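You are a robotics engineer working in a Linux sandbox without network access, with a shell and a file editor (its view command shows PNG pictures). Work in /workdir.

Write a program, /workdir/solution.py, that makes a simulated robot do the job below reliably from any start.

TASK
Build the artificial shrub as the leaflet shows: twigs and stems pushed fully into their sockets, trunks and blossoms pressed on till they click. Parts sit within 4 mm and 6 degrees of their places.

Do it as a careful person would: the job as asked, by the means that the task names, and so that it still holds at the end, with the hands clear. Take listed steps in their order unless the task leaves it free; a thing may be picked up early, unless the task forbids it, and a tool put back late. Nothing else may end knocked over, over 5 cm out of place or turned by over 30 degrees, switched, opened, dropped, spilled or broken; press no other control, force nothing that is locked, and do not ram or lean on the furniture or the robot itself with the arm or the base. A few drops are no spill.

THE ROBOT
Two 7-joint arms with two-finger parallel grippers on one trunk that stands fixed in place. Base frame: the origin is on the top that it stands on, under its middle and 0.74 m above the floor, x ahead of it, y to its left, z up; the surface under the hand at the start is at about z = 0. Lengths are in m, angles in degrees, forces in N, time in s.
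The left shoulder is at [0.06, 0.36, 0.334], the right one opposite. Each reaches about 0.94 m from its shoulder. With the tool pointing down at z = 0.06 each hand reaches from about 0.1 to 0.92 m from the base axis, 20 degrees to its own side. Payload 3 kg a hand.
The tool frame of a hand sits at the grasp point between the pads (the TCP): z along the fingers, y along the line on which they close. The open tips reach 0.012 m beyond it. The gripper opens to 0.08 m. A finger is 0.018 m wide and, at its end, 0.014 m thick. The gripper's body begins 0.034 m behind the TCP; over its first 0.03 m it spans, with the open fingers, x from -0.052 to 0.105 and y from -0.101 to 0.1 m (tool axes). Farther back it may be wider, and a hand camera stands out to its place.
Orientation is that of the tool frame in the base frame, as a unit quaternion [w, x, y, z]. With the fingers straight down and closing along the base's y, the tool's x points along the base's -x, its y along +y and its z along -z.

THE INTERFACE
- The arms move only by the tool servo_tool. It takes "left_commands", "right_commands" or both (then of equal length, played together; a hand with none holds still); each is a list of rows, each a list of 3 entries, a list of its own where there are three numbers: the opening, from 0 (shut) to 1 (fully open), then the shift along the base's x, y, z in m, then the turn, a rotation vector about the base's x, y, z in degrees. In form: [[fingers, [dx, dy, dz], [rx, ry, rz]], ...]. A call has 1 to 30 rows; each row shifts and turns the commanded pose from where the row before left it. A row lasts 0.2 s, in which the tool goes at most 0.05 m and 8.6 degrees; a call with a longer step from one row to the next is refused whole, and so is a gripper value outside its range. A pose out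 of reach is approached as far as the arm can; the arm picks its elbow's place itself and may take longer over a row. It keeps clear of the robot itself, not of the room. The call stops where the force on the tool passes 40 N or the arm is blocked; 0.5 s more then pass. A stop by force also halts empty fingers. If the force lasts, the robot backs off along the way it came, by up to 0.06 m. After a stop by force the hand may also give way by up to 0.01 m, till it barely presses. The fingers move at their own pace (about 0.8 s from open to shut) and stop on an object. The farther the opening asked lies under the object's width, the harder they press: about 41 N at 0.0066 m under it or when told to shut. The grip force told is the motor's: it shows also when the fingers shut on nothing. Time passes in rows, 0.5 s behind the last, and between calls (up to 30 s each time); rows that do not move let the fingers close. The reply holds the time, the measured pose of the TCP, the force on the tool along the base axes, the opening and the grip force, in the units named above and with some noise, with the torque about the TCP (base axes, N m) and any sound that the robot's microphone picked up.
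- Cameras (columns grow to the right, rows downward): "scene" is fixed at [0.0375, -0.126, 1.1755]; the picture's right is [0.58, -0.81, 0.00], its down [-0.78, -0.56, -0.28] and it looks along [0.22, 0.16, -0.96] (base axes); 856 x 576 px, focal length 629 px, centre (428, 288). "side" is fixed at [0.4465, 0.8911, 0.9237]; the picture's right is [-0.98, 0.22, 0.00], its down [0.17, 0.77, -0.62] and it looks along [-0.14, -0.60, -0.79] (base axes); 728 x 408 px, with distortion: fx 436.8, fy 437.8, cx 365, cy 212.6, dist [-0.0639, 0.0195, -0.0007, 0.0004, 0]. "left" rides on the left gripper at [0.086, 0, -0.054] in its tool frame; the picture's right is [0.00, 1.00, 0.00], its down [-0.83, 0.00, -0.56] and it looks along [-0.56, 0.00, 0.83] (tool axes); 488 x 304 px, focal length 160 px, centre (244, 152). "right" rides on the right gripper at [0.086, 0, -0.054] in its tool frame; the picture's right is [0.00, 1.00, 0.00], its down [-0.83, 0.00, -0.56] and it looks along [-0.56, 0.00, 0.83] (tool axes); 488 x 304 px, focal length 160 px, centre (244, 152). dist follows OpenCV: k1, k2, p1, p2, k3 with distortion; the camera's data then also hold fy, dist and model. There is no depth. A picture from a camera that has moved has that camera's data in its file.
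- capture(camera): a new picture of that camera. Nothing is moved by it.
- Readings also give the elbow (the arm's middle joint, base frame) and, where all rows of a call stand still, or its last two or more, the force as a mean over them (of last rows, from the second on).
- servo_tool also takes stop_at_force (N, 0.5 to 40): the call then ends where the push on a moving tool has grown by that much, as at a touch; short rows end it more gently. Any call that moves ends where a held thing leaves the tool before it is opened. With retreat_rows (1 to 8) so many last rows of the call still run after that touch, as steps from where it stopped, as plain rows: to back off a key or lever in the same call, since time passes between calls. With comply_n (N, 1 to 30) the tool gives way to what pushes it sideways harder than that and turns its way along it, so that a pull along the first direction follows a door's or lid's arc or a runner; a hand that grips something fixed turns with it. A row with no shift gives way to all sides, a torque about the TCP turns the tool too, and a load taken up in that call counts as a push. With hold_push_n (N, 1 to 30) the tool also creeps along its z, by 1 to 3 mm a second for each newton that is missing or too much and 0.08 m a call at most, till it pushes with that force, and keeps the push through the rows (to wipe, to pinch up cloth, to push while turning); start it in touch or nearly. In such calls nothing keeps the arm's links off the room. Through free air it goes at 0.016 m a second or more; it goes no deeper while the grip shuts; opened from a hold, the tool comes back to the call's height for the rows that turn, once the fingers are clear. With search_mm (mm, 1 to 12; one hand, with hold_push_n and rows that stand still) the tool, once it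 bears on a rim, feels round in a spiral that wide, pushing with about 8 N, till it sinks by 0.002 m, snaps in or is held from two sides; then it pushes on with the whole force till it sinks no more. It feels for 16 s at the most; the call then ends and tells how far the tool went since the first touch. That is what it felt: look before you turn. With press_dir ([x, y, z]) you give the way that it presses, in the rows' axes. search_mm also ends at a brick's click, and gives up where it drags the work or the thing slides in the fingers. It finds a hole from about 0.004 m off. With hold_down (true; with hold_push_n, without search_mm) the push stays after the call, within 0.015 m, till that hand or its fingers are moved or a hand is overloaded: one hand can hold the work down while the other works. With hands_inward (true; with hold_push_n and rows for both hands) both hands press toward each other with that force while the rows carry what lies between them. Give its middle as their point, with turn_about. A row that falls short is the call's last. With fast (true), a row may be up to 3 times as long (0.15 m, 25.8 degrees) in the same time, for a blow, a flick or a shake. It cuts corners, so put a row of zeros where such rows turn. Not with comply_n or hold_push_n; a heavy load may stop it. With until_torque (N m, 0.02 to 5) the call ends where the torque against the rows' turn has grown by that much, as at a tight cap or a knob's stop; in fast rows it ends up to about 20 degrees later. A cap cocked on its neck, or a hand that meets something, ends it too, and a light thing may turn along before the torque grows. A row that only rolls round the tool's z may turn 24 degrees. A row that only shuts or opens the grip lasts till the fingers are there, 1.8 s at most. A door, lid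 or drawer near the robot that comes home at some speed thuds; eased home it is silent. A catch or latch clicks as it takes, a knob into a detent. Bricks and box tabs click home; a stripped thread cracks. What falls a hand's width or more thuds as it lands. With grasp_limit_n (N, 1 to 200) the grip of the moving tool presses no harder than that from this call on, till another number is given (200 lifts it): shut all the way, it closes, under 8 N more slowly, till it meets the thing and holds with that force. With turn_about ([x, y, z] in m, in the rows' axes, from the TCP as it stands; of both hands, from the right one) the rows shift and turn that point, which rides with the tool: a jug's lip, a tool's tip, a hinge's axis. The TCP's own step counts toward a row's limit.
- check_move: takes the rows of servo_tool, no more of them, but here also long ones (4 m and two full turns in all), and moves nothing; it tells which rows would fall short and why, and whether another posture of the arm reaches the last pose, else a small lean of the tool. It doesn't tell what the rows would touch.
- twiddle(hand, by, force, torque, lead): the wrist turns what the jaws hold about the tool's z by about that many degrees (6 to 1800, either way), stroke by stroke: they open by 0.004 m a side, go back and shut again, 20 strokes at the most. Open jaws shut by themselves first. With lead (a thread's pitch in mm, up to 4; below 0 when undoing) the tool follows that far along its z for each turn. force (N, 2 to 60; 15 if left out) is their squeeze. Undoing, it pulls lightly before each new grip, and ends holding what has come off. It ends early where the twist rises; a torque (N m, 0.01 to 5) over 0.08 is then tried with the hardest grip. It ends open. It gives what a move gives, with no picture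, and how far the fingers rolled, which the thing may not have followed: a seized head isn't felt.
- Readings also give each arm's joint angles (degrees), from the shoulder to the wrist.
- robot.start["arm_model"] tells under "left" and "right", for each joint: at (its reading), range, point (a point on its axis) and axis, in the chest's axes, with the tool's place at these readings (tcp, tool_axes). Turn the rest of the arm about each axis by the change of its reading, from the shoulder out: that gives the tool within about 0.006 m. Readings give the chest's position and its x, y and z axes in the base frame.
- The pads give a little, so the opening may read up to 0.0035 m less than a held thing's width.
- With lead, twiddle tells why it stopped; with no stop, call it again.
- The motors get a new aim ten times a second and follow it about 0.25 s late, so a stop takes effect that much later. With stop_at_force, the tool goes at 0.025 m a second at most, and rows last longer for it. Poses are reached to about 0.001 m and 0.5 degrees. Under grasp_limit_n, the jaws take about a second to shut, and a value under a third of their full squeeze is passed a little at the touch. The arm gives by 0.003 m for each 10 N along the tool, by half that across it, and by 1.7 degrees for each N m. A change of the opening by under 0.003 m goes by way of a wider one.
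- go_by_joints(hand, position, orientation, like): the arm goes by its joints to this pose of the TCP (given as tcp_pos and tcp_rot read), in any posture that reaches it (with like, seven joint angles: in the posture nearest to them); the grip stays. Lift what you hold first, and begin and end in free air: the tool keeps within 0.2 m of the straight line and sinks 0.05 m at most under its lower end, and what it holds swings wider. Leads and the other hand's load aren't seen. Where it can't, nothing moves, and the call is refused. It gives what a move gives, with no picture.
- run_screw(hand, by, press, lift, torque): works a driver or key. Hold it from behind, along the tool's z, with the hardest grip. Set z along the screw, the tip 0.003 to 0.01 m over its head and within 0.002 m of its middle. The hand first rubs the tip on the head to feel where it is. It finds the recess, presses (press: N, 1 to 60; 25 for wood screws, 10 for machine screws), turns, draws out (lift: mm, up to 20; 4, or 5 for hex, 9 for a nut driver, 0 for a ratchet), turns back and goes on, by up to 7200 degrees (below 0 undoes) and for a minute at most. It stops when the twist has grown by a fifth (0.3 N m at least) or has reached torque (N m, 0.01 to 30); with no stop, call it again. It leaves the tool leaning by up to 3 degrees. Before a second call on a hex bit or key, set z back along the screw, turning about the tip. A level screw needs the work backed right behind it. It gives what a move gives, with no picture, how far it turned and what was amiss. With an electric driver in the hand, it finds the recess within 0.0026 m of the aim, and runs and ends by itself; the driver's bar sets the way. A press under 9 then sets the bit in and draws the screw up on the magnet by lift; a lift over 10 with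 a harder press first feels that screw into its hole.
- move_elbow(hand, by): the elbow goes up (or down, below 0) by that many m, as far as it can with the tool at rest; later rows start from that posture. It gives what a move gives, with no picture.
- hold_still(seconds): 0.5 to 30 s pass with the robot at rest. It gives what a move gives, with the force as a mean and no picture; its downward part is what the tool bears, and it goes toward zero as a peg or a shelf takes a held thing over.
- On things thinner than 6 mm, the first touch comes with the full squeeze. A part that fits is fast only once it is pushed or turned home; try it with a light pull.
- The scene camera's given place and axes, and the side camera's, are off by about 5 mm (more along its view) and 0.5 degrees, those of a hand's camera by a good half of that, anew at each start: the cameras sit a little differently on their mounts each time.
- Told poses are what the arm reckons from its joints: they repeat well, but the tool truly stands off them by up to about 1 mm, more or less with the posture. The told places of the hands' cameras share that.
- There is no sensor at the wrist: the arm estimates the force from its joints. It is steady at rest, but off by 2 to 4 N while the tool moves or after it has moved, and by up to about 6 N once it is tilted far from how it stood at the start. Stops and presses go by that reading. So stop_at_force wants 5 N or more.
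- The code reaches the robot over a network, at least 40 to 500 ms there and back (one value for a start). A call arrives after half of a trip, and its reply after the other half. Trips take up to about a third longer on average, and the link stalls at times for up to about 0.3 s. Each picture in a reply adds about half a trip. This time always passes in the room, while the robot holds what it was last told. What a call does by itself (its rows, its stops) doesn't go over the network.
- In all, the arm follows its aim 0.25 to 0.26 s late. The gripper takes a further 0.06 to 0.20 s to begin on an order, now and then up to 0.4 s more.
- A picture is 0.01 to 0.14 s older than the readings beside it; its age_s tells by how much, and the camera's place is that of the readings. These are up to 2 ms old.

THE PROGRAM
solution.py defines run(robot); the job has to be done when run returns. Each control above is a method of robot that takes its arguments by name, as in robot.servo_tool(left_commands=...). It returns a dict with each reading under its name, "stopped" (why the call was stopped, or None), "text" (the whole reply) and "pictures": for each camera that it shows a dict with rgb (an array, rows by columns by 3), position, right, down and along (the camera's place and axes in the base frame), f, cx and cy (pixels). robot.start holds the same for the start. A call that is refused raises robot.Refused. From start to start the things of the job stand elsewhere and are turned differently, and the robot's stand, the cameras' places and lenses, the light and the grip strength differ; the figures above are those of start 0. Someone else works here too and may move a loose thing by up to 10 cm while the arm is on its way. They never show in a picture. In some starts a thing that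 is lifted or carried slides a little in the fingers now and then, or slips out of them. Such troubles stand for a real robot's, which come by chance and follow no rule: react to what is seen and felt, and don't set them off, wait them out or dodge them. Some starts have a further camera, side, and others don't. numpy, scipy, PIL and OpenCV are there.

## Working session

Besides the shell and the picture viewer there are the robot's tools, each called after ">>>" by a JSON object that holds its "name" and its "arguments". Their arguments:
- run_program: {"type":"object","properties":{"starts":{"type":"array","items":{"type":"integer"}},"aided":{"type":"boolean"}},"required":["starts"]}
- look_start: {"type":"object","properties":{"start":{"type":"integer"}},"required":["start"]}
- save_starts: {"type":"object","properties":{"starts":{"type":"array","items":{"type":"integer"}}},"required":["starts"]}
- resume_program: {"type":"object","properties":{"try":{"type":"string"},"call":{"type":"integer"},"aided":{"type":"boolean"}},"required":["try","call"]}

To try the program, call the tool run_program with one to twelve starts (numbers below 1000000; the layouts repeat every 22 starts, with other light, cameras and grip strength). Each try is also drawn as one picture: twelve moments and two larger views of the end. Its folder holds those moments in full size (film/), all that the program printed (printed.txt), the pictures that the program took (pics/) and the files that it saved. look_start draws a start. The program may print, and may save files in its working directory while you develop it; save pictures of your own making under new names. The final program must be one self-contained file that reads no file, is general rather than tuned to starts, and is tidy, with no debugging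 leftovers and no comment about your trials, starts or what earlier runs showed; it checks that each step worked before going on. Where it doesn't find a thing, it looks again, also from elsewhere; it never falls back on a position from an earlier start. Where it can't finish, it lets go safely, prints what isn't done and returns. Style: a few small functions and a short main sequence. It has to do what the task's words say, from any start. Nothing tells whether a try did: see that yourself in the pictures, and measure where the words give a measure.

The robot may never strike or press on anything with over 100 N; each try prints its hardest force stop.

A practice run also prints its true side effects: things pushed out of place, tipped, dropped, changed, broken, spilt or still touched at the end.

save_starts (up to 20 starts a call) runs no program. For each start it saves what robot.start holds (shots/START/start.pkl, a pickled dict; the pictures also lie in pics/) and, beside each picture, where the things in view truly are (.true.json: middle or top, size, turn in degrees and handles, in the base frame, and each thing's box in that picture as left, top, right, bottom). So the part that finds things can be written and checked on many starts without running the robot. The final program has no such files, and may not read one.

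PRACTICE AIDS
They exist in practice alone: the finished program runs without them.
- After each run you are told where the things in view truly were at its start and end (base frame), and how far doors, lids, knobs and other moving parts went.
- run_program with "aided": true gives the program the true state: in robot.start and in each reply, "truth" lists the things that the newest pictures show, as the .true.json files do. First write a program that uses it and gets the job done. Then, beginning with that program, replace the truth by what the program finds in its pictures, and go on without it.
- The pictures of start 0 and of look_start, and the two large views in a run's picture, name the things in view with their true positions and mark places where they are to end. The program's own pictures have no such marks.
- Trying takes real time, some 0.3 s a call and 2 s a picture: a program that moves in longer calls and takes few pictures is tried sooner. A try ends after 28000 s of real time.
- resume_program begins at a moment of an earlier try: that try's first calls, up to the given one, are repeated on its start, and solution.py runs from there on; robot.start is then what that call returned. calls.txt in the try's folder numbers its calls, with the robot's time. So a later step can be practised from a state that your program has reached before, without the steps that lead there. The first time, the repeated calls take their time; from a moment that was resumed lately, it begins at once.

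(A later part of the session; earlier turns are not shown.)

>>> {"name": "run_program", "arguments": {"starts": [1,4,9,10,13,19,21,5], "aided": true}}

```text
start 1: the program ran to its end; ended at 1078 s after 616 calls; force stops 1, the hardest at 40 N; side effects: none; picture: runs/082_start1/film.png
truly, at the start (base frame, m): green moss ring middle [0.411, -0.361, 0.008], turned -75.0 degrees; leafy twig middle [0.51, 0.523, 0.076], turned 26.0 degrees; leafy twig middle [0.214, 0.491, 0.076], turned -180.0 degrees; leafy twig middle [0.41, 0.397, 0.076], turned -13.0 degrees; leafy twig middle [0.369, 0.233, 0.086], turned -44.0 degrees; flower stem middle [0.251, -0.184, 0.045], turned 26.0 degrees; flower stem middle [0.247, -0.024, 0.045], turned -174.0 degrees; flower stem middle [0.403, -0.184, 0.045], turned -176.0 degrees; long lower trunk middle [0.155, 0.214, 0.053], turned -130.0 degrees; short upper trunk middle [0.149, 0.075, 0.04], turned 23.0 degrees; pink camellia blossom middle [0.155, -0.216, 0.015], turned -131.0 degrees; pink camellia blossom middle [0.456, 0.061, 0.015], turned 101.0 degrees; pink camellia blossom middle [0.31, -0.294, 0.015], turned 2.0 degrees; leaflet middle [0.613, -0.264, 0.133], turned -89.0 degrees; stem block middle [0.36, -0.112, 0.013], turned -82.0 degrees; twig block middle [0.368, 0.371, 0.013], turned -89.0 degrees
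truly, at the end (base frame, m): green moss ring middle [0.411, -0.361, 0.008], turned -75.0 degrees; leafy twig middle [0.57, 0.189, 0.076], turned 119.0 degrees; leafy twig middle [0.619, 0.374, 0.023], turned 81.0 degrees; leafy twig middle [0.41, 0.397, 0.076], turned -13.0 degrees; leafy twig middle [0.369, 0.233, 0.086], turned -45.0 degrees; flower stem middle [0.251, -0.184, 0.045], turned 26.0 degrees; flower stem middle [0.518, 0.545, 0.017], turned -26.0 degrees; flower stem middle [0.568, 0.035, 0.045], turned -120.0 degrees; long lower trunk middle [0.498, 0.302, 0.023], turned 127.0 degrees; short upper trunk middle [0.479, 0.194, 0.009], turned -16.0 degrees; pink camellia blossom middle [0.23, 0.605, 0.015], turned 54.0 degrees; pink camellia blossom middle [0.456, 0.061, 0.015], turned 101.0 degrees; pink camellia blossom middle [0.3, -0.315, 0.015], turned -49.0 degrees

start 4: the program ran to its end; ended at 1018 s after 628 calls; force stops 0; side effects: fc twig1 is still touched; picture: runs/082_start4/film.png
truly, at the start (base frame, m): green moss ring middle [0.271, -0.426, 0.008], turned -88.0 degrees; leafy twig middle [0.432, 0.435, 0.076], turned 174.0 degrees; leafy twig middle [0.169, 0.009, 0.076], turned 123.0 degrees; leafy twig middle [0.392, 0.241, 0.076], turned 163.0 degrees; leafy twig middle [0.485, -0.039, 0.076], turned -132.0 degrees; flower stem middle [0.242, -0.298, 0.045], turned 21.0 degrees; flower stem middle [0.451, -0.206, 0.045], turned -173.0 degrees; flower stem middle [0.376, -0.53, 0.045], turned 64.0 degrees; long lower trunk middle [0.098, 0.194, 0.053], turned -162.0 degrees; short upper trunk middle [0.269, 0.342, 0.04], turned -130.0 degrees; pink camellia blossom middle [0.162, -0.165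, 0.015], turned -21.0 degrees; pink camellia blossom middle [0.188, -0.451, 0.015], turned 169.0 degrees; pink camellia blossom middle [0.454, -0.378, 0.015], turned -106.0 degrees; leaflet middle [0.618, -0.39, 0.133], turned -89.0 degrees; leaflet middle [0.896, 0.3, 0.133], turned 90.0 degrees; stem block middle [0.36, -0.29, 0.013], turned -90.0 degrees
truly, at the end (base frame, m): green moss ring middle [0.271, -0.426, 0.008], turned -88.0 degrees; leafy twig middle [0.315, 0.435, 0.023], turned 90.0 degrees; leafy twig middle [0.164, 0.809, 0.459], turned -179.0 degrees; leafy twig middle [0.476, 0.434, 0.023], turned -174.0 degrees; leafy twig middle [0.485, -0.039, 0.076], turned -132.0 degrees; flower stem middle [0.554, 0.496, 0.017], turned -180.0 degrees; flower stem middle [0.49, 0.08, 0.017], turned 4.0 degrees; flower stem middle [0.394, -0.492, 0.017], turned 97.0 degrees; long lower trunk middle [0.652, -0.013, 0.022], turned -118.0 degrees; short upper trunk middle [0.465, 0.2, 0.009], turned -82.0 degrees; pink camellia blossom middle [0.162, -0.165, 0.015], turned -21.0 degrees; pink camellia blossom middle [0.575, 0.123, 0.018], turned -35.0 degrees; pink camellia blossom middle [0.274, -0.273, 0.018], turned -60.0 degrees

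start 9: the program ran to its end; ended at 1006 s after 625 calls; force stops 1, the hardest at 40 N; side effects: none; picture: runs/082_start9/film.png
truly, at the start (base frame, m): green moss ring middle [0.453, -0.29, 0.008], turned 10.0 degrees; leafy twig middle [0.385, 0.488, 0.076], turned -146.0 degrees; leafy twig middle [0.551, 0.251, 0.076], turned 120.0 degrees; leafy twig middle [0.46, -0.06, 0.076], turned -94.0 degrees; leafy twig middle [0.37, 0.082, 0.086], turned -45.0 degrees; flower stem middle [0.212, -0.21, 0.045], turned -11.0 degrees; flower stem middle [0.356, -0.298, 0.055], turned -49.0 degrees; flower stem middle [0.135, -0.486, 0.045], turned 144.0 degrees; long lower trunk middle [0.257, 0.343, 0.053], turned -108.0 degrees; short upper trunk middle [0.144, 0.195, 0.04], turned 59.0 degrees; pink camellia blossom middle [0.166, 0.033, 0.015], turned 161.0 degrees; pink camellia blossom middle [0.165, -0.074, 0.015], turned -27.0 degrees; pink camellia blossom middle [0.452, -0.418, 0.015], turned 45.0 degrees; weighted white planter middle [0.32, -0.05, 0.04], turned -90.0 degrees; leaflet middle [0.607, -0.362, 0.133], turned -88.0 degrees; stem block middle [0.356, -0.298, 0.013], turned -94.0 degrees
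truly, at the end (base frame, m): green moss ring middle [0.453, -0.29, 0.008], turned 10.0 degrees; leafy twig middle [0.385, 0.488, 0.076], turned -146.0 degrees; leafy twig middle [0.551, 0.251, 0.076], turned 120.0 degrees; leafy twig middle [0.34, -0.561, 0.023], turned 44.0 degrees; leafy twig middle [0.568, -0.022, 0.076], turned -150.0 degrees; flower stem middle [0.509, 0.399, 0.045], turned -180.0 degrees; flower stem middle [0.361, -0.302, 0.055], turned -110.0 degrees; flower stem middle [0.466, 0.09, 0.017], turned 81.0 degrees; long lower trunk middle [0.486, -0.176, 0.023], turned 118.0 degrees; short upper trunk middle [0.553, 0.101, 0.009], turned 30.0 degrees; pink camellia blossom middle [0.249, -0.236, 0.015], turned 53.0 degrees; pink camellia blossom middle [0.165, -0.074, 0.015], turned -27.0 degrees; pink camellia blossom middle [0.477, -0.081, 0.015], turned 42.0 degrees

start 10: the program ran to its end; ended at 1093 s after 620 calls; force stops 0; side effects: none; picture: runs/082_start10/film.png
truly, at the start (base frame, m): green moss ring middle [0.208, -0.268, 0.008], turned 175.0 degrees; leafy twig middle [0.34, 0.342, 0.076], turned -133.0 degrees; leafy twig middle [0.517, 0.391, 0.076], turned 105.0 degrees; leafy twig middle [0.473, 0.24, 0.086], turned -41.0 degrees; leafy twig middle [0.479, 0.148, 0.086], turned -41.0 degrees; flower stem middle [0.238, -0.361, 0.045], turned -178.0 degrees; flower stem middle [0.497, -0.008, 0.045], turned -104.0 degrees; flower stem middle [0.129, -0.129, 0.045], turned -110.0 degrees; long lower trunk middle [0.179, 0.127, 0.053], turned -79.0 degrees; short upper trunk middle [0.137, 0.235, 0.04], turned 14.0 degrees; pink camellia blossom middle [0.255, -0.099, 0.015], turned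 110.0 degrees; pink camellia blossom middle [0.177, -0.023, 0.015], turned -69.0 degrees; pink camellia blossom middle [0.406, -0.379, 0.015], turned -149.0 degrees; leaflet middle [0.614, -0.304, 0.133], turned -91.0 degrees; twig block middle [0.47, 0.286, 0.013], turned -86.0 degrees; stem block middle [0.36, -0.19, 0.013], turned -90.0 degrees
truly, at the end (base frame, m): green moss ring middle [0.208, -0.268, 0.008], turned 175.0 degrees; leafy twig middle [0.327, 0.196, 0.023], turned -135.0 degrees; leafy twig middle [0.517, 0.391, 0.076], turned 105.0 degrees; leafy twig middle [0.473, 0.24, 0.086], turned -41.0 degrees; leafy twig middle [0.569, 0.048, 0.076], turned 1.0 degrees; flower stem middle [0.329, 0.259, 0.045], turned -91.0 degrees; flower stem middle [0.434, 0.002, 0.017], turned 80.0 degrees; flower stem middle [0.129, -0.129, 0.045], turned -110.0 degrees; long lower trunk middle [0.432, 0.559, 0.022], turned -93.0 degrees; short upper trunk middle [0.331, 0.53, 0.009], turned 168.0 degrees; pink camellia blossom middle [0.255, -0.099, 0.015], turned 110.0 degrees; pink camellia blossom middle [0.339, -0.438, 0.015], turned -163.0 degrees; pink camellia blossom middle [0.33, 0.384, 0.015], turned 135.0 degrees
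prep the right arm fell short
prep the left arm fell short
prep the right arm fell short

start 13: the program ran to its end; ended at 872 s after 584 calls; force stops 1, the hardest at 42 N; side effects: none; picture: runs/082_start13/film.png
truly, at the start (base frame, m): green moss ring middle [0.229, -0.369, 0.008], turned -117.0 degrees; leafy twig middle [0.536, 0.481, 0.076], turned -144.0 degrees; leafy twig middle [0.508, 0.361, 0.086], turned -47.0 degrees; leafy twig middle [0.335, 0.199, 0.076], turned 170.0 degrees; leafy twig middle [0.46, 0.071, 0.076], turned 68.0 degrees; flower stem middle [0.305, -0.108, 0.045], turned 95.0 degrees; flower stem middle [0.286, -0.249, 0.045], turned -76.0 degrees; flower stem middle [0.409, -0.361, 0.045], turned 159.0 degrees; long lower trunk middle [0.23, 0.442, 0.053], turned -45.0 degrees; short upper trunk middle [0.214, 0.081, 0.04], turned 74.0 degrees; pink camellia blossom middle [0.438, -0.241, 0.015], turned -85.0 degrees; pink camellia blossom middle [0.159, -0.055, 0.015], turned -30.0 degrees; pink camellia blossom middle [0.047, -0.207, 0.015], turned -161.0 degrees; leaflet middle [0.612, -0.303, 0.133], turned -90.0 degrees; stem block middle [0.36, -0.19, 0.013], turned -90.0 degrees; weighted white planter middle [0.32, 0.05, 0.04], turned -90.0 degrees
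truly, at the end (base frame, m): green moss ring middle [0.229, -0.369, 0.008], turned -117.0 degrees; leafy twig middle [0.536, 0.481, 0.076], turned -144.0 degrees; leafy twig middle [0.213, 0.451, 0.023], turned 140.0 degrees; leafy twig middle [0.403, 0.266, 0.023], turned -34.0 degrees; leafy twig middle [0.46, 0.071, 0.076], turned 68.0 degrees; flower stem middle [0.539, -0.005, 0.045], turned -90.0 degrees; flower stem middle [0.455, -0.01, 0.017], turned 59.0 degrees; flower stem middle [0.361, 0.442, 0.045], turned 118.0 degrees; long lower trunk middle [0.6, 0.105, 0.022], turned 63.0 degrees; short upper trunk middle [0.416, 0.118, 0.009], turned 30.0 degrees; pink camellia blossom middle [0.438, -0.241, 0.015], turned -85.0 degrees; pink camellia blossom middle [0.218, -0.164, 0.015], turned 25.0 degrees; pink camellia blossom middle [0.354, -0.428, 0.018], turned 127.0 degrees

start 19: the program ran to its end; ended at 958 s after 656 calls; force stops 0; side effects: fc stem1 is still touched; picture: runs/082_start19/film.png
truly, at the start (base frame, m): green moss ring middle [0.275, -0.394, 0.008], turned 121.0 degrees; leafy twig middle [0.46, 0.505, 0.076], turned -95.0 degrees; leafy twig middle [0.203, 0.46, 0.076], turned 62.0 degrees; leafy twig middle [0.152, 0.139, 0.076], turned -171.0 degrees; leafy twig middle [0.499, 0.101, 0.076], turned -144.0 degrees; flower stem middle [0.45, -0.065, 0.045], turned 83.0 degrees; flower stem middle [0.094, -0.149, 0.045], turned -148.0 degrees; flower stem middle [0.362, -0.246, 0.055], turned -37.0 degrees; long lower trunk middle [0.279, 0.33, 0.061], turned -91.0 degrees; short upper trunk middle [0.461, 0.291, 0.04], turned 76.0 degrees; pink camellia blossom middle [0.12, 0.046, 0.015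], turned 160.0 degrees; pink camellia blossom middle [0.228, -0.197, 0.015], turned 99.0 degrees; pink camellia blossom middle [0.443, -0.343, 0.015], turned -81.0 degrees; leaflet middle [0.609, -0.334, 0.133], turned -93.0 degrees; weighted white planter middle [0.32, 0.05, 0.04], turned -90.0 degrees; twig block middle [0.37, 0.32, 0.013], turned -90.0 degrees
truly, at the end (base frame, m): 
prep the left arm fell short

start 21: the program ran to its end; ended at 976 s after 602 calls; force stops 1, the hardest at 40 N; side effects: none; picture: runs/082_start21/film.png
truly, at the start (base frame, m): green moss ring middle [0.342, -0.351, 0.008], turned -89.0 degrees; leafy twig middle [0.536, 0.495, 0.076], turned -38.0 degrees; leafy twig middle [0.278, 0.441, 0.076], turned 42.0 degrees; leafy twig middle [0.482, 0.275, 0.086], turned -27.0 degrees; leafy twig middle [0.511, 0.188, 0.086], turned -27.0 degrees; flower stem middle [0.5, 0.036, 0.045], turned 145.0 degrees; flower stem middle [0.298, -0.167, 0.045], turned 69.0 degrees; flower stem middle [0.331, -0.45, 0.045], turned -73.0 degrees; long lower trunk middle [0.216, 0.243, 0.053], turned -96.0 degrees; short upper trunk middle [0.141, 0.097, 0.04], turned -150.0 degrees; pink camellia blossom middle [0.188, 0.0, 0.015], turned 154.0 degrees; pink camellia blossom middle [0.278, -0.068, 0.015], turned -43.0 degrees; pink camellia blossom middle [0.057, -0.205, 0.015], turned 143.0 degrees; leaflet middle [0.553, -0.306, 0.133], turned -91.0 degrees; weighted white planter middle [0.32, 0.05, 0.04], turned -90.0 degrees; twig block middle [0.468, 0.319, 0.013], turned -72.0 degrees
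truly, at the end (base frame, m): 
prep the right arm fell short

start 5: the program ran to its end; ended at 977 s after 558 calls; force stops 0; side effects: none; picture: runs/082_start5/film.png
truly, at the start (base frame, m): green moss ring middle [0.277, -0.307, 0.008], turned -89.0 degrees; leafy twig middle [0.415, 0.569, 0.076], turned 68.0 degrees; leafy twig middle [0.369, 0.363, 0.086], turned -46.0 degrees; leafy twig middle [0.475, 0.238, 0.076], turned -164.0 degrees; leafy twig middle [0.257, 0.505, 0.076], turned -69.0 degrees; flower stem middle [0.491, 0.012, 0.045], turned 15.0 degrees; flower stem middle [0.131, -0.13, 0.045], turned 177.0 degrees; flower stem middle [0.394, -0.31, 0.045], turned -150.0 degrees; long lower trunk middle [0.176, 0.23, 0.053], turned -152.0 degrees; short upper trunk middle [0.142, 0.046, 0.04], turned -143.0 degrees; pink camellia blossom middle [0.166, -0.252, 0.015], turned -59.0 degrees; pink camellia blossom middle [0.246, -0.067, 0.015], turned 114.0 degrees; pink camellia blossom middle [0.449, -0.13, 0.015], turned 89.0 degrees; leaflet middle [0.622, -0.275, 0.133], turned -89.0 degrees; stem block middle [0.364, -0.181, 0.013], turned -90.0 degrees
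truly, at the end (base frame, m): green moss ring middle [0.277, -0.307, 0.008], turned -89.0 degrees; leafy twig middle [0.549, 0.312, 0.023], turned 144.0 degrees; leafy twig middle [0.369, 0.363, 0.086], turned -46.0 degrees; leafy twig middle [0.506, 0.198, 0.076], turned 123.0 degrees; leafy twig middle [0.257, 0.505, 0.076], turned -69.0 degrees; flower stem middle [0.578, 0.072, 0.017], turned -9.0 degrees; flower stem middle [0.537, -0.015, 0.017], turned 95.0 degrees; flower stem middle [0.394, -0.31, 0.045], turned -150.0 degrees; long lower trunk middle [0.151, 0.14, 0.053], turned 0.0 degrees; short upper trunk middle [0.601, 0.489, 0.009], turned -162.0 degrees; pink camellia blossom middle [0.482, 0.532, 0.015], turned 98.0 degrees; pink camellia blossom middle [0.176, -0.133, 0.015], turned -52.0 degrees; pink camellia blossom middle [0.449, -0.13, 0.015], turned 89.0 degrees
prep the left arm fell short
```

```bash
cd /workdir; for s in 1 4 9 10 13 19 21 5; do grep -H RESULT runs/082_start$s/log.txt | sed 's/runs.082_start//; s/.log.txt: *[0-9]* //; s/RESULT //; s/  */ /g; s/\. / /g; s/\.\]/]/g; s/the fingers did not close on the .* as they should/width/; s/the .* is not where it was/notwhere/; s/the .* arm //' ; done | awk '{k=($2=="fail")?$4:$3; print k, $0}' | sort -s -k1,1 | cut -d' ' -f2- | cut -c1-150
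```

```text
1#358 ok blossom w23 at [ 0 7 -3] y[ 1 -0.1 -0.1] z[-0.1 -0 -1 ] tilt 179 got 22 there 22 ends 178
1#381 ok blossom w22 at [-5 5 -4] y[ 0.7 0.7 -0 ] z[ 0.1 -0.3 -1 ] tilt 178 got 23 there 23 ends 171
1#490 fail pick blossom w23 at [ 4 -5 -1] y[0.8 0.6 0.1] z[ 0.1 0.1 -1 ] tilt 180 [22, 80] fell short
1#525 fail down blossom w44 at [ 0 -2 8] y[ 1 -0.3 0 ] z[-0.3 -0.7 -0.7] tilt 179 got 45 there 45 [64, 80] notwhere
4#307 ok blossom w34 at [ 3 5 15] y[-0.3 0.4 -0.8] z[-0.2 0.1 -1 ] tilt 54 got 36 there 36 ends 69
4#402 ok blossom w44 at [-5 -4 26] y[-0.6 0.8 0 ] z[ 0 -0.1 -1 ] tilt 54 got 44 there 44 ends 50
4#494 ok blossom w41 at [-1 17 19] y[-1 -0 -0.1] z[-0.3 0.1 -1 ] tilt 55 got 43 there 43 ends 59
4#553 fail pick blossom w30 at [ -8 -11 15] y[ 0.5 -0.1 0.9] z[-0.1 -0.5 -0.8] tilt 56 [35, 62] width
9#332 ok blossom w23 at [ 1 -4 -4] y[-1 -0.1 -0.2] z[-0.2 -0.1 -1 ] tilt 179 got 22 there 22 ends 168
9#356 fail down blossom w22 at [ 7 9 -3] y[-0.8 0.6 -0.2] z[ 0.4 -0.2 -0.9] tilt 179 got 22 there 22 [42, 42] notwhere
9#502 ok blossom w22 at [-3 10 -3] y[0.9 0.3 0.2] z[ 0.4 0.1 -0.9] tilt 180 got 22 there 22 ends 163
9#526 ok blossom w23 at [ 2 1 -3] y[-0.7 0.7 -0.1] z[-0.3 0.1 -1 ] tilt 177 got 22 there 22 ends 163
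10#286 fail down blossom w23 at [-0 -1 -4] y[-0.6 0.8 -0.1] z[ 0.1 0.5 -0.9] tilt 178 got 22 there 22 [75, 42] notwhere
10#310 ok blossom w41 at [12 -0 16] y[-0.1 -1 -0.2] z[-0.7 0.4 -0.6] tilt 56 got 43 there 43 ends 15
10#488 ok blossom w23 at [ 0 -3 -5] y[-0.9 -0.4 0.1] z[-0 -0.1 -1 ] tilt 179 got 22 there 22 ends 175
13#312 ok blossom w40 at [-12 10 21] y[-0.7 -0.6 -0.3] z[-0.3 -0 -1 ] tilt 55 got 42 there 42 ends 56
13#400 ok blossom w21 at [-4 10 -1] y[ 0.9 0.3 -0.1] z[-0.2 -0 -1 ] tilt 180 got 22 there 22 ends 179
13#481 ok blossom w43 at [-11 3 24] y[ 0.3 1 -0 ] z[-0.4 0 -0.9] tilt 54 got 44 there 44 ends 59
13#514 ok blossom w23 at [ 1 6 -4] y[-1 0.1 -0 ] z[-0.3 -0.2 -0.9] tilt 179 got 23 there 23 ends 157
19#268 ok blossom w39 at [ 1 -7 23] y[ 0.8 -0.4 -0.4] z[-0.1 -0.1 -1 ] tilt 54 got 41 there 41 ends 60
19#358 fail down blossom w21 at [ 9 -8 -4] y[-0.5 -0.8 0.1] z[ 0.2 0.6 -0.8] tilt 179 got 22 there 21 [55, 41] notwhere
19#508 fail down blossom w45 at [-2 -6 14] y[ 0.9 -0.3 0.1] z[-0.6 0.1 -0.8] tilt 56 got 44 there 44 [64, 72] notwhere
19#549 ok blossom w23 at [-1 5 -5] y[ 1 0 -0.2] z[ 0 -0.2 -1 ] tilt 180 got 24 there 24 ends 177
21#285 ok blossom w23 at [ 1 1 -4] y[-0.9 0.5 -0 ] z[-0.1 0.1 -1 ] tilt 178 got 22 there 22 ends 174
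21#434 fail down blossom w22 at [10 -3 -2] y[-0.3 -1 -0 ] z[-0.4 0.3 -0.9] tilt 180 got 23 there 23 [42, 58] notwhere
21#519 ok blossom w23 at [-4 2 -3] y[0.4 0.9 0.1] z[-0.3 -0.1 -1 ] tilt 178 got 22 there 22 ends 165
21#568 ok blossom w22 at [ 1 2 -6] y[-0 -1 -0.2] z[-0.2 -0 -1 ] tilt 179 got 22 there 22 ends 174
5#339 ok blossom w23 at [ 5 -3 -4] y[0.5 0.9 0 ] z[-0 -0.1 -1 ] tilt 177 got 22 there 22 ends 177
5#349 fail pick blossom w21 at [-9 -2 -4] y[-0.2 1 0.1] z[-0.1 0.1 -1 ] tilt 179 [0, 64] width
5#458 ok blossom w23 at [ 2 -5 -5] y[ 0.9 0.5 -0.2] z[-0.1 -0.3 -1 ] tilt 180 got 23 there 23 ends 175
5#479 ok blossom w23 at [ 2 -3 -1] y[0.8 0.5 0 ] z[ 0.1 0.1 -1 ] tilt 178 got 23 there 23 ends 177
1#406 fail down lower w16 at [ 3 -36 80] y[1 0.1 0.3] z[-0.6 0.1 -0.8] tilt 69 got 13 there 13 [34, 40] notwhere
1#552 fail down lower w26 at [ 1 -7 93] y[1 0 0.3] z[-0.2 -0 -1 ] tilt 86 got 20 there 20 [40, 80] notwhere
4#430 fail down lower w19 at [ 4 29 88] y[-0.8 0.2 0.6] z[-0.6 -0.6 -0.5] tilt 72 got 16 there 15 [35, 55] notwhere
4#595 fail pick lower w18 at [ 4 29 91] y[-0.8 -0.1 0.5] z[-0.1 0.1 -1 ] tilt 69 [48, 62] notwhere
9#378 fail down lower w15 at [ 5 -38 83] y[-0.8 -0.2 -0.6] z[ 0.5 0 -0.8] tilt 69 got 13 there 13 [33, 42] notwhere
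9#575 ok lower w15 at [ 0 39 82] y[-1 -0.1 -0.2] z[-0.3 -0.4 -0.8] tilt 72 got 14 there 14 ends 104
10#335 fail down lower w18 at [ 4 -32 87] y[0.7 0.6 0.2] z[-0.5 -0.3 -0.8] tilt 69 got 14 there 14 [34, 63] notwhere
10#614 fail down lower w18 at [ -1 -33 88] y[0.4 0.3 0.9] z[ 0 -0.3 -1 ] tilt 69 got 14 there 14 [34, 57] notwhere
13#422 fail down lower w17 at [30 -2 54] y[-0.1 0.7 0.7] z[-0.6 -0.7 -0.4] tilt 116 got 14 there 14 [34, 62] notwhere
13#535 fail down lower w16 at [1 1 2] y[ 0.9 -0.4 0.1] z[-0.4 -0.3 -0.9] tilt 128 got 14 there 14 [33, 20] notwhere
19#384 fail down lower w40 at [ 3 -8 96] y[ 0.6 -0.4 -0.7] z[-0.5 0.2 -0.8] tilt 72 got 31 there 31 [51, 41] notwhere
19#572 fail down lower w17 at [ -0 -31 82] y[ 1 0.1 -0.1] z[-0.7 -0.3 -0.7] tilt 72 got 14 there 14 [34, 72] notwhere
21#330 fail down lower w16 at [ -1 -29 78] y[-1 0 0.3] z[-0.5 0.4 -0.7] tilt 69 got 15 there 15 [42, 35] notwhere
21#591 ok lower w46 at [ -7 -13 94] y[-0 -0.6 -0.8] z[ 0.1 0.5 -0.8] tilt 72 got 45 there 45 ends 0
5#361 fail pick lower w16 at [ -8 -34 85] y[ 0.5 -0.6 -0.6] z[-0 -0.1 -1 ] tilt 72 [0, 64] the lower is not in the fingers as it was
5#555 ok lower w16 at [-4 33 85] y[-0.8 -0.4 0.6] z[ 0.6 0.1 -0.8] tilt 61 got 14 there 14 ends 0
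13#422 upper none
13#535 upper none
1#268 fail down stem w49 at [ 13 -14 61] y[ 0.4 0.9 -0 ] z[ 0.1 -0.6 -0.8] tilt 72 got 45 there 45 [66, 40] notwhere
1#338 ok stem w39 at [10 -8 75] y[ 0.6 -0.1 -0.8] z[-0 -0.2 -1 ] tilt 72 got 35 there 35 ends 0
1#608 ok stem w37 at [10 -5 74] y[ 0.3 -0.1 -0.9] z[-0 -0 -1] tilt 72 got 35 there 35 ends 72
4#331 ok stem w45 at [13 8 73] y[-0.8 -0.1 0.6] z[-0.5 -0.3 -0.8] tilt 72 got 44 there 44 ends 0
4#355 fail down stem w38 at [-6 -8 72] y[0.4 0 0.9] z[-0.8 -0.1 -0.7] tilt 72 got 35 there 35 [64, 55] notwhere
4#381 ok stem w34 at [-9 -1 73] y[0.2 0.4 0.9] z[ 0 -0.2 -1 ] tilt 72 got 32 there 32 ends 74
4#519 fail down stem w44 at [-10 3 70] y[ 0.8 -0.1 0.6] z[-0.4 -0.1 -0.9] tilt 72 got 25 there 25 [63, 35] notwhere
4#542 ok stem w47 at [-14 -15 62] y[-0.3 0.9 -0.3] z[ 0.4 -0.4 -0.8] tilt 72 got 43 there 42 ends 103
9#303 ok stem w11 at [ 2 2 85] y[-0.9 0.2 0.3] z[-0.5 0.1 -0.9] tilt 72 got 10 there 10 ends 0
9#407 fail pick stem w42 at [-15 0 73] y[1 0.2 0.2] z[ 0.2 0.4 -0.9] tilt 71 [10, 42] was stopped
9#598 ok stem w49 at [ 15 -14 62] y[-0.9 -0.3 0.1] z[-0.2 0.3 -0.9] tilt 72 got 45 there 45 ends 79
10#359 ok stem w11 at [-1 -3 87] y[-0.7 -0.6 -0.3] z[-0.2 0.1 -1 ] tilt 72 got 10 there 10 ends 74
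10#381 fail down stem w49 at [-16 -16 64] y[ 0.9 -0.4 -0.1] z[-0.6 -0.4 -0.7] tilt 72 got 46 there 46 [66, 63] notwhere
10#501 fail pick stem w43 at [ -2 -14 74] y[-0.2 -0.9 -0.5] z[ 0.1 0.4 -0.9] tilt 72 [10, 42] width
10#570 ok stem w36 at [ 5 9 76] y[ 0.3 0.6 -0.7] z[-0.6 -0 -0.8] tilt 72 got 31 there 31 ends 0
13#335 ok stem w41 at [-18 5 71] y[0.8 0.4 0.4] z[-0.3 -0.4 -0.9] tilt 72 got 38 there 38 ends 0
13#359 ok stem w37 at [14 -7 78] y[ 0.5 -0.3 -0.8] z[-0.2 -0.1 -1 ] tilt 72 got 33 there 33 ends 0
13#382 ok stem w37 at [ 9 -3 74] y[ 0.5 -0.4 -0.8] z[-0.2 0.1 -1 ] tilt 72 got 34 there 33 ends 91
13#489 fail pick stem w14 at [-0 31 66] y[ 0.9 -0 -0.3] z[ 0.3 0.5 -0.8] tilt 72 [34, 0] width
19#333 fail down stem w44 at [10 2 71] y[-0.7 -0 0.7] z[-0.1 -0.2 -1 ] tilt 72 got 35 there 35 [55, 75] notwhere
19#405 ok stem w11 at [ 4 8 81] y[ 0.9 -0.4 -0.1] z[-0.1 0.2 -1 ] tilt 72 got 9 there 9 ends 69
19#598 fail down stem w43 at [ 3 17 79] y[ 0.1 -0.9 0.3] z[-0.5 0.3 -0.8] tilt 72 got 40 there 40 [34, 60] notwhere
19#654 ok stem w11 at [-2 -4 87] y[ 0.6 -0.7 -0.2] z[ 0.1 0.1 -1 ] tilt 72 got 10 there 10 ends 0
21#263 ok stem w49 at [11 10 65] y[ 0.7 -0.7 -0.2] z[-0.1 0 -1 ] tilt 72 got 47 there 47 ends 72
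21#355 ok stem w49 at [-14 15 64] y[0.5 0.9 0.2] z[-0.7 0.4 -0.7] tilt 72 got 46 there 46 ends 0
21#500 ok stem w49 at [15 14 64] y[-0.9 0.4 0 ] z[ 0.2 -0.3 -0.9] tilt 72 got 46 there 46 ends 82
5#293 fail down stem w48 at [10 8 60] y[-0.8 0.6 0 ] z[ 0.3 -0.4 -0.9] tilt 72 got 45 there 45 [55, 64] notwhere
5#317 fail down stem w11 at [-3 -5 83] y[-0.6 0.7 0.3] z[ 0 -0.1 -1 ] tilt 72 got 10 there 10 [30, 64] notwhere
5#438 fail down stem w37 at [11 0 74] y[-0.4 0.1 0.9] z[-0.3 -0.2 -0.9] tilt 72 got 35 there 35 [55, 64] notwhere
5#511 fail down stem w49 at [-6 -8 65] y[-0.6 0.8 -0 ] z[-0.1 -0.5 -0.9] tilt 72 got 45 there 45 [65, 64] notwhere
1#292 ok twig w35 at [ 14 -6 131] y[0.1 0.8 0.5] z[-0 -0.6 -0.8] tilt 75 got 34 there 34 ends 0
1#315 fail down twig w28 at [ -1 -3 141] y[-0.7 0.6 -0.3] z[ 0 -0.3 -1 ] tilt 75 got 22 there 22 [42, 40] notwhere
1#587 fail pick twig w38 at [-20 -14 123] y[-0.6 0.3 -0.8] z[ 0.3 0.1 -1 ] tilt 75 [1, 80] width
4#282 fail down twig w39 at [-24 -9 130] y[-0.6 0.1 -0.8] z[-0 -0 -1] tilt 75 got 35 there 35 [29, 55] notwhere
4#406 fail pick twig w26 at [-16 1 66] y[-0.4 0.8 0.4] z[-0.2 0.3 -0.9] tilt 91 [38, 55] notwhere
4#579 fail down twig w55 at [-10 -15 115] y[ 0.5 -0.7 0.6] z[-0.4 0.2 -0.9] tilt 75 got 50 there 50 [70, 62] notwhere
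4#585 fail pick twig w38 at [-23 3 131] y[0.7 0.2 0.7] z[-0.2 -0.4 -0.9] tilt 75 [52, 62] notwhere
4#589 fail pick twig w56 at [-14 -13 80] y[ 0.9 -0.3 0.2] z[-0.7 -0.2 -0.7] tilt 75 [68, 62] notwhere
9#279 ok twig w50 at [-10 4 119] y[-0.9 -0.4 -0.3] z[ 0.3 -0.1 -0.9] tilt 75 got 46 there 46 ends 0
9#433 fail down twig w56 at [ 14 16 105] y[-0.5 0.8 -0.2] z[-0.7 0.5 -0.5] tilt 75 got 52 there 52 [30, 72] notwhere
9#621 fail down twig w55 at [10 12 95] y[-0.3 0.9 -0.2] z[ 0.1 0.7 -0.7] tilt 75 got 51 there 51 [65, 71] notwhere
10#260 fail down twig w58 at [-20 -23 83] y[ 0.7 -0.6 0.4] z[ 0.7 0.5 -0.5] tilt 75 got 55 there 55 [75, 41] notwhere
10#402 fail down twig w59 at [ 14 -16 86] y[ 0.5 0.8 -0.2] z[-0.5 -0.5 -0.7] tilt 66 got 55 there 55 [75, 63] notwhere
10#519 fail pick twig w25 at [-27 -6 72] y[ 0.5 -0.8 -0.3] z[-0.4 -0 -0.9] tilt 75 [30, 0] the twig is not in the fingers as it was
10#544 ok twig w41 at [ -4 -11 138] y[-0.4 0.9 0.3] z[ 0.2 -0.4 -0.9] tilt 75 got 37 there 37 ends 0
13#264 fail pick twig w57 at [-15 -11 121] y[-0.3 0.8 -0.4] z[ 0.2 -0.7 -0.7] tilt 75 [0, 35] was stopped
13#290 fail down twig w51 at [ 16 17 122] y[ 0.6 -0.6 -0.5] z[-0.1 -0.5 -0.9] tilt 75 got 49 there 49 [69, 35] notwhere
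13#560 fail down twig w57 at [15 16 84] y[-0.9 0.4 0.3] z[-0.3 -0.4 -0.9] tilt 75 got 53 there 53 [73, 20] notwhere
13#582 ok twig w58 at [13 20 81] y[ 0.4 -0.7 -0.5] z[-0.5 -0.2 -0.9] tilt 75 got 56 there 56 ends 100
19#294 ok twig w58 at [ 14 -16 88] y[-0.6 -0.8 0.2] z[-0.1 0.3 -0.9] tilt 75 got 55 there 55 ends 92
19#308 fail pick twig w27 at [24 -4 69] y[-0.4 -0.8 -0.5] z[-0 0.2 -1 ] tilt 75 [2, 75] the twig is not in the fingers as it was
19#530 ok twig w51 at [ 14 -13 118] y[-0.9 -0.4 0.3] z[-0.2 -0.6 -0.8] tilt 75 got 48 there 48 ends 0
19#633 fail down twig w57 at [-7 19 79] y[-0.2 -0.6 -0.8] z[-0.2 -0.7 -0.6] tilt 75 got 55 there 55 [75, 65] notwhere
21#381 ok twig w50 at [ -8 2 120] y[-0.8 -0.5 -0.3] z[-0.2 0 -1 ] tilt 75 got 47 there 47 ends 0
21#405 ok twig w40 at [-15 14 138] y[-0.3 -0.8 0.6] z[-0.1 -0.1 -1 ] tilt 69 got 38 there 38 ends 0
5#247 fail aside twig w42 at [ -7 -11 137] y[-0.7 0.6 0.4] z[ 0.5 0.7 -0.5] tilt 75 got 36 [0, 41] was stopped
5#269 ok twig w38 at [ -9 9 129] y[ 0.5 0.7 -0.4] z[-0.1 0.3 -0.9] tilt 75 got 37 there 35 ends 0
5#488 fail pick twig w38 at [-20 -3 131] y[0.5 0.6 0.7] z[-0.2 -0.6 -0.7] tilt 75 [14, 64] width
1#431 ok upper w59 at [-13 -11 27] y[ 0.7 -0.1 -0.8] z[-0.2 0.1 -1 ] tilt 93 got 60 there 60 ends 100
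1#577 ok upper w53 at [ 1 -12 47] y[ 0.9 0 -0.5] z[ 0.1 0 -1 ] tilt 93 got 48 there 48 ends 91
4#259 fail pick upper w51 at [15 -3 67] y[-0.6 0.4 0.6] z[-0.1 0 -1 ] tilt 35 [29, 0] width
4#622 ok upper w53 at [ -6 -11 55] y[-0.6 0 -0.8] z[ 0 -0 -1] tilt 93 got 53 there 53 ends 93
9#398 ok upper w52 at [-12 -10 32] y[-0.9 0 0.4] z[-0 0.1 -1 ] tilt 93 got 52 there 52 ends 93
9#551 fail down upper w21 at [-4 -8 6] y[ 0.9 -0.1 -0.4] z[-0.1 0 -1 ] tilt 94 got 13 there 13 [33, 42] notwhere
10#408 fail pick upper w16 at [ 5 3 74] y[-0.5 0.9 -0.1] z[ 0.7 -0.4 -0.6] tilt 34 [28, 63] notwhere
10#594 ok upper w52 at [-7 12 35] y[ 0.7 -0.1 -0.7] z[ 0.3 -0 -1 ] tilt 93 got 52 there 52 ends 104
19#434 fail down upper w52 at [-11 -11 32] y[-0.8 0 0.6] z[-0.4 0.3 -0.8] tilt 93 got 52 there 52 [29, 72] notwhere
19#605 fail pick upper w52 at [ -4 -11 39] y[-0.7 -0.1 0.7] z[ 0 -0.2 -1 ] tilt 94 [34, 65] fell short
21#309 ok upper w53 at [ 5 -10 38] y[-0.7 -0 -0.7] z[-0.1 -0 -1 ] tilt 93 got 52 there 52 ends 97
21#543 ok upper w51 at [-2 -9 43] y[ 0.8 0.1 -0.6] z[-0 -0 -1] tilt 93 got 49 there 49 ends 94
5#368 fail pick upper w53 at [ 8 9 34] y[0.8 0.1 0.6] z[-0.1 -0.1 -1 ] tilt 93 [65, 64] notwhere
5#533 fail down upper w20 at [-26 10 45] y[-0.1 -0.1 -1 ] z[-0.3 -0 -1 ] tilt 93 got 14 there 14 [34, 64] notwhere
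```

```bash
cd /workdir && for s in 1 9 13 21; do echo == $s; grep -B4 -A2 "passed 40\|force on the tool passed\|stopped.*force.*4[0-9]" runs/082_start$s/log.txt | grep -v settle | cut -c1-230 | head -12; done; echo; for s in 4 19; do echo == $s; tail -n 60 runs/082_start$s/log.txt | grep -v "settle\|confirm" | cut -c1-170 | tail -n 22; done
```

```text
== 1
 280 #152     miss [1.4 1.2 0.1] [0. 0. 0.]
 281 #154   in hand [ 1.  -0.  -0.7  0.   1.   1.4] 0.45 -> 0.51
 281 #154        held blossom err [-0.  -0.1  0.9] tilt 1/0 | 
 287 #156       reply servo_tool stops so far: 1, the hardest at 40 N | stopped in row 9 (left hand): the force on the tool passed its limit at 40 N (the readings are from after the stop); the commanded pose is now the measured on
 290 #158 PICK upper [ 0.149  0.075 -0.   ] right tilt 0 h 70 cost -0.0 None
== 9
 273 #165   width 0.0444 F [-2.2  1.1 -1.8]
 275 #168   in hand [ 0.4  0.  -0.8  2.7 -0.1 -0.1] 0.37 -> 0.41
 275 #168        held blossom err [0.6 1.7 2. ] tilt 3/0 | 
 284 #172       reply servo_tool stops so far: 1, the hardest at 40 N | stopped in row 9 (right hand): the force on the tool passed its limit at 40 N (the readings are from after the stop); the commanded pose is now the measured o
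 287 #174 PICK upper [0.144 0.196 0.   ] right tilt 0 h 70 cost -0.3 None
== 13
 205 #134   width 0.0445 F [-3.7  0.3  0.4]
 207 #137   in hand [ 1.5 -0.1 -1.1 -0.9  0.3  0.3] 0.54 -> 0.58
 207 #137        held blossom err [-0.4  0.7  1.1] tilt 1/1 | 
 214 #140       reply servo_tool stops so far: 1, the hardest at 42 N | stopped in row 8 (left hand): the force on the tool passed its limit at 42 N (the readings are from after the stop); the commanded pose is now the measured on
 218 #142     miss [-2.5  0.3 -0.9] [-0.6 -0.4  0.1]
 218 #143 PICK blossom [ 0.159 -0.055  0.   ] left tilt 0 h 19 cost 0.2 None
== 21
 205 #122   width 0.044 F [ 0.2  1.4 -1.6]
 207 #125   in hand [ 2.  -0.7 -1.9 -1.2  0.7  0.3] 0.42 -> 0.53
 207 #125        held blossom err [-0.3 -0.1  1.5] tilt 1/0 | 
 217 #128       reply servo_tool stops so far: 1, the hardest at 40 N | stopped in row 9 (left hand): the force on the tool passed its limit at 40 N (the readings are from after the stop); the commanded pose is now the measured on
 220 #130 PICK blossom [ 0.188 -0.    -0.   ] left tilt 0 h 19 cost 0.3 None
 223 #132 off left [ -14.   73.   81.  143. -132.   97.  110.] [ -15.   80.   82.  144. -136.  102.  106.]

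== 4
 916 #564        loose twig err [ 0.7 -0.8  1. ] tilt 75/75 | 
 918 #565   width 0.0515 F [ 0.9 -0.8  1.7]
 921 #568   in hand [ 0.2  0.3  0.9 -4.1 -2.4  1.9] 0.53 -> 0.83
 921 #568        held twig err [ 0.6 -0.6  1.5] tilt 74/74 | 
 928 #571 ASIDE twig [[-0.0, 0.0, 1.0], [0.57, 0.268, -0.0]] 12
 934 #575       reply servo_tool hardest press of base, trunk or arm so far: 41 N | stops so far: 2 | stopped in row 12 (left hand): the force on the tool changed by as m
 938 #579 RESULT fail down twig w55 at [-10. -15. 115.] y[ 0.5 -0.7  0.6] z[-0.4  0.2 -0.9] tilt 75 got 50 there 50 [70, 62] the twig is not where it was
 938 #579 PICK twig [0.483 0.328 0.004] left tilt 38 h 131 cost -0.3 None
 947 #585 RESULT fail pick twig w38 at [-23.   3. 131.] y[0.7 0.2 0.7] z[-0.2 -0.4 -0.9] tilt 75 [52, 62] the twig is not where it was
 947 #585 PICK twig [0.4   0.427 0.004] left tilt -112 h 80 cost -0.4 None
 952 #589 RESULT fail pick twig w56 at [-14. -13.  80.] y[ 0.9 -0.3  0.2] z[-0.7 -0.2 -0.7] tilt 75 [68, 62] the twig is not where it was
 952 #589 PICK lower [ 0.699 -0.03   0.003] left tilt -73 h 91 cost -0.2 None
 963 #595 RESULT fail pick lower w18 at [ 4. 29. 91.] y[-0.8 -0.1  0.5] z[-0.1  0.1 -1. ] tilt 69 [48, 62] the lower is not where it was
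 963 #595 PICK upper [0.496 0.189 0.011] right tilt 94 h 55 cost 0.2 None
 984 #604        loose upper err [-0.4 -0.4  1.6] tilt 93/93 | 
 987 #607        loose upper err [ 0.5 -0.3  1.7] tilt 93/93 | 
 990 #608   width 0.0531 F [0.5 1.3 0. ]
 993 #611   in hand [ 0.4  0.3 -0.1 -1.  -0.1 -0.4] 0.58 -> 0.59
 993 #611        held upper err [0.4 0.2 2. ] tilt 93/93 | 
1002 #615 ASIDE upper [[0.989, 0.14, -0.044], [0.426, 0.194, 0.011]] 12
1011 #622        loose upper err [-0.2  0.2  1.7] tilt 93/93 | 
1011 #622 RESULT ok upper w53 at [ -6. -11.  55.] y[-0.6  0.  -0.8] z[ 0. -0. -1.] tilt 93 got 53 there 53 ends 93
== 19
 827 #572 RESULT fail down lower w17 at [ -0. -31.  82.] y[ 1.   0.1 -0.1] z[-0.7 -0.3 -0.7] tilt 72 got 14 there 14 [34, 72] the lower is not where it was
 827 #572 PICK stem [ 0.334 -0.327  0.003] right tilt 30 h 79 cost -0.3 None
 850 #584   width 0.0398 F [-0.2 -3.2 -1.4]
 852 #587   in hand [-0.  -0.8 -0.1  0.6 -0.   1. ] 0.71 -> 0.71
 860 #591 ASIDE stem [[-0.0, 0.0, 1.0], [0.39, -0.37, 0.0]] 12
 868 #598 RESULT fail down stem w43 at [ 3. 17. 79.] y[ 0.1 -0.9  0.3] z[-0.5  0.3 -0.8] tilt 72 got 40 there 40 [34, 60] the stem is not where it was
 868 #598 PICK upper [ 0.515 -0.023  0.012] right tilt 87 h 39 cost -0.1 None
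 885 #604     miss [ 0.5 -4.  -7.5] [-0.1 -0.   0.1]
 886 #605     miss [-0.3  4.   7.2] [-0.2  0.  -0.1]
 886 #605 RESULT fail pick upper w52 at [ -4. -11.  39.] y[-0.7 -0.1  0.7] z[ 0.  -0.2 -1. ] tilt 94 [34, 65] the right arm fell short
 886 #605 PICK twig [0.605 0.217 0.003] left tilt -144 h 79 cost -0.2 None
 906 #618   width 0.055 F [-1.3  0.   0.1]
 909 #621   in hand [-0.4 -0.8  0.1  0.2  0.5 -0.5] 0.71 -> 0.70
 920 #626 ASIDE twig [[-0.783, 0.363, -0.504], [0.311, -0.284, 0.095]] 12
 928 #631       reply servo_tool heard: thud | stops so far: 1
 929 #633 RESULT fail down twig w57 at [-7. 19. 79.] y[-0.2 -0.6 -0.8] z[-0.2 -0.7 -0.6] tilt 75 got 55 there 55 [75, 65] the twig is not where it was
 929 #633 PICK stem [ 0.56  -0.015  0.004] left tilt -65 h 87 cost -0.3 None
 939 #641   width 0.0099 F [ 1.6 -0.7  1.6]
 941 #644   in hand [-0.5  0.4  0.2 -0.3 -0.1  0.2] 0.66 -> 0.67
 948 #647 ASIDE stem [[0.0, -0.0, 1.0], [0.24, 0.53, 0.0]] 12
 953 #650       reply servo_tool stops so far: 1 | stopped in row 12 (left hand): the force on the tool changed by as much as was asked; the commanded pose now lies on th
 956 #654 RESULT ok stem w11 at [-2. -4. 87.] y[ 0.6 -0.7 -0.2] z[ 0.1  0.1 -1. ] tilt 72 got 10 there 10 ends 0
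```

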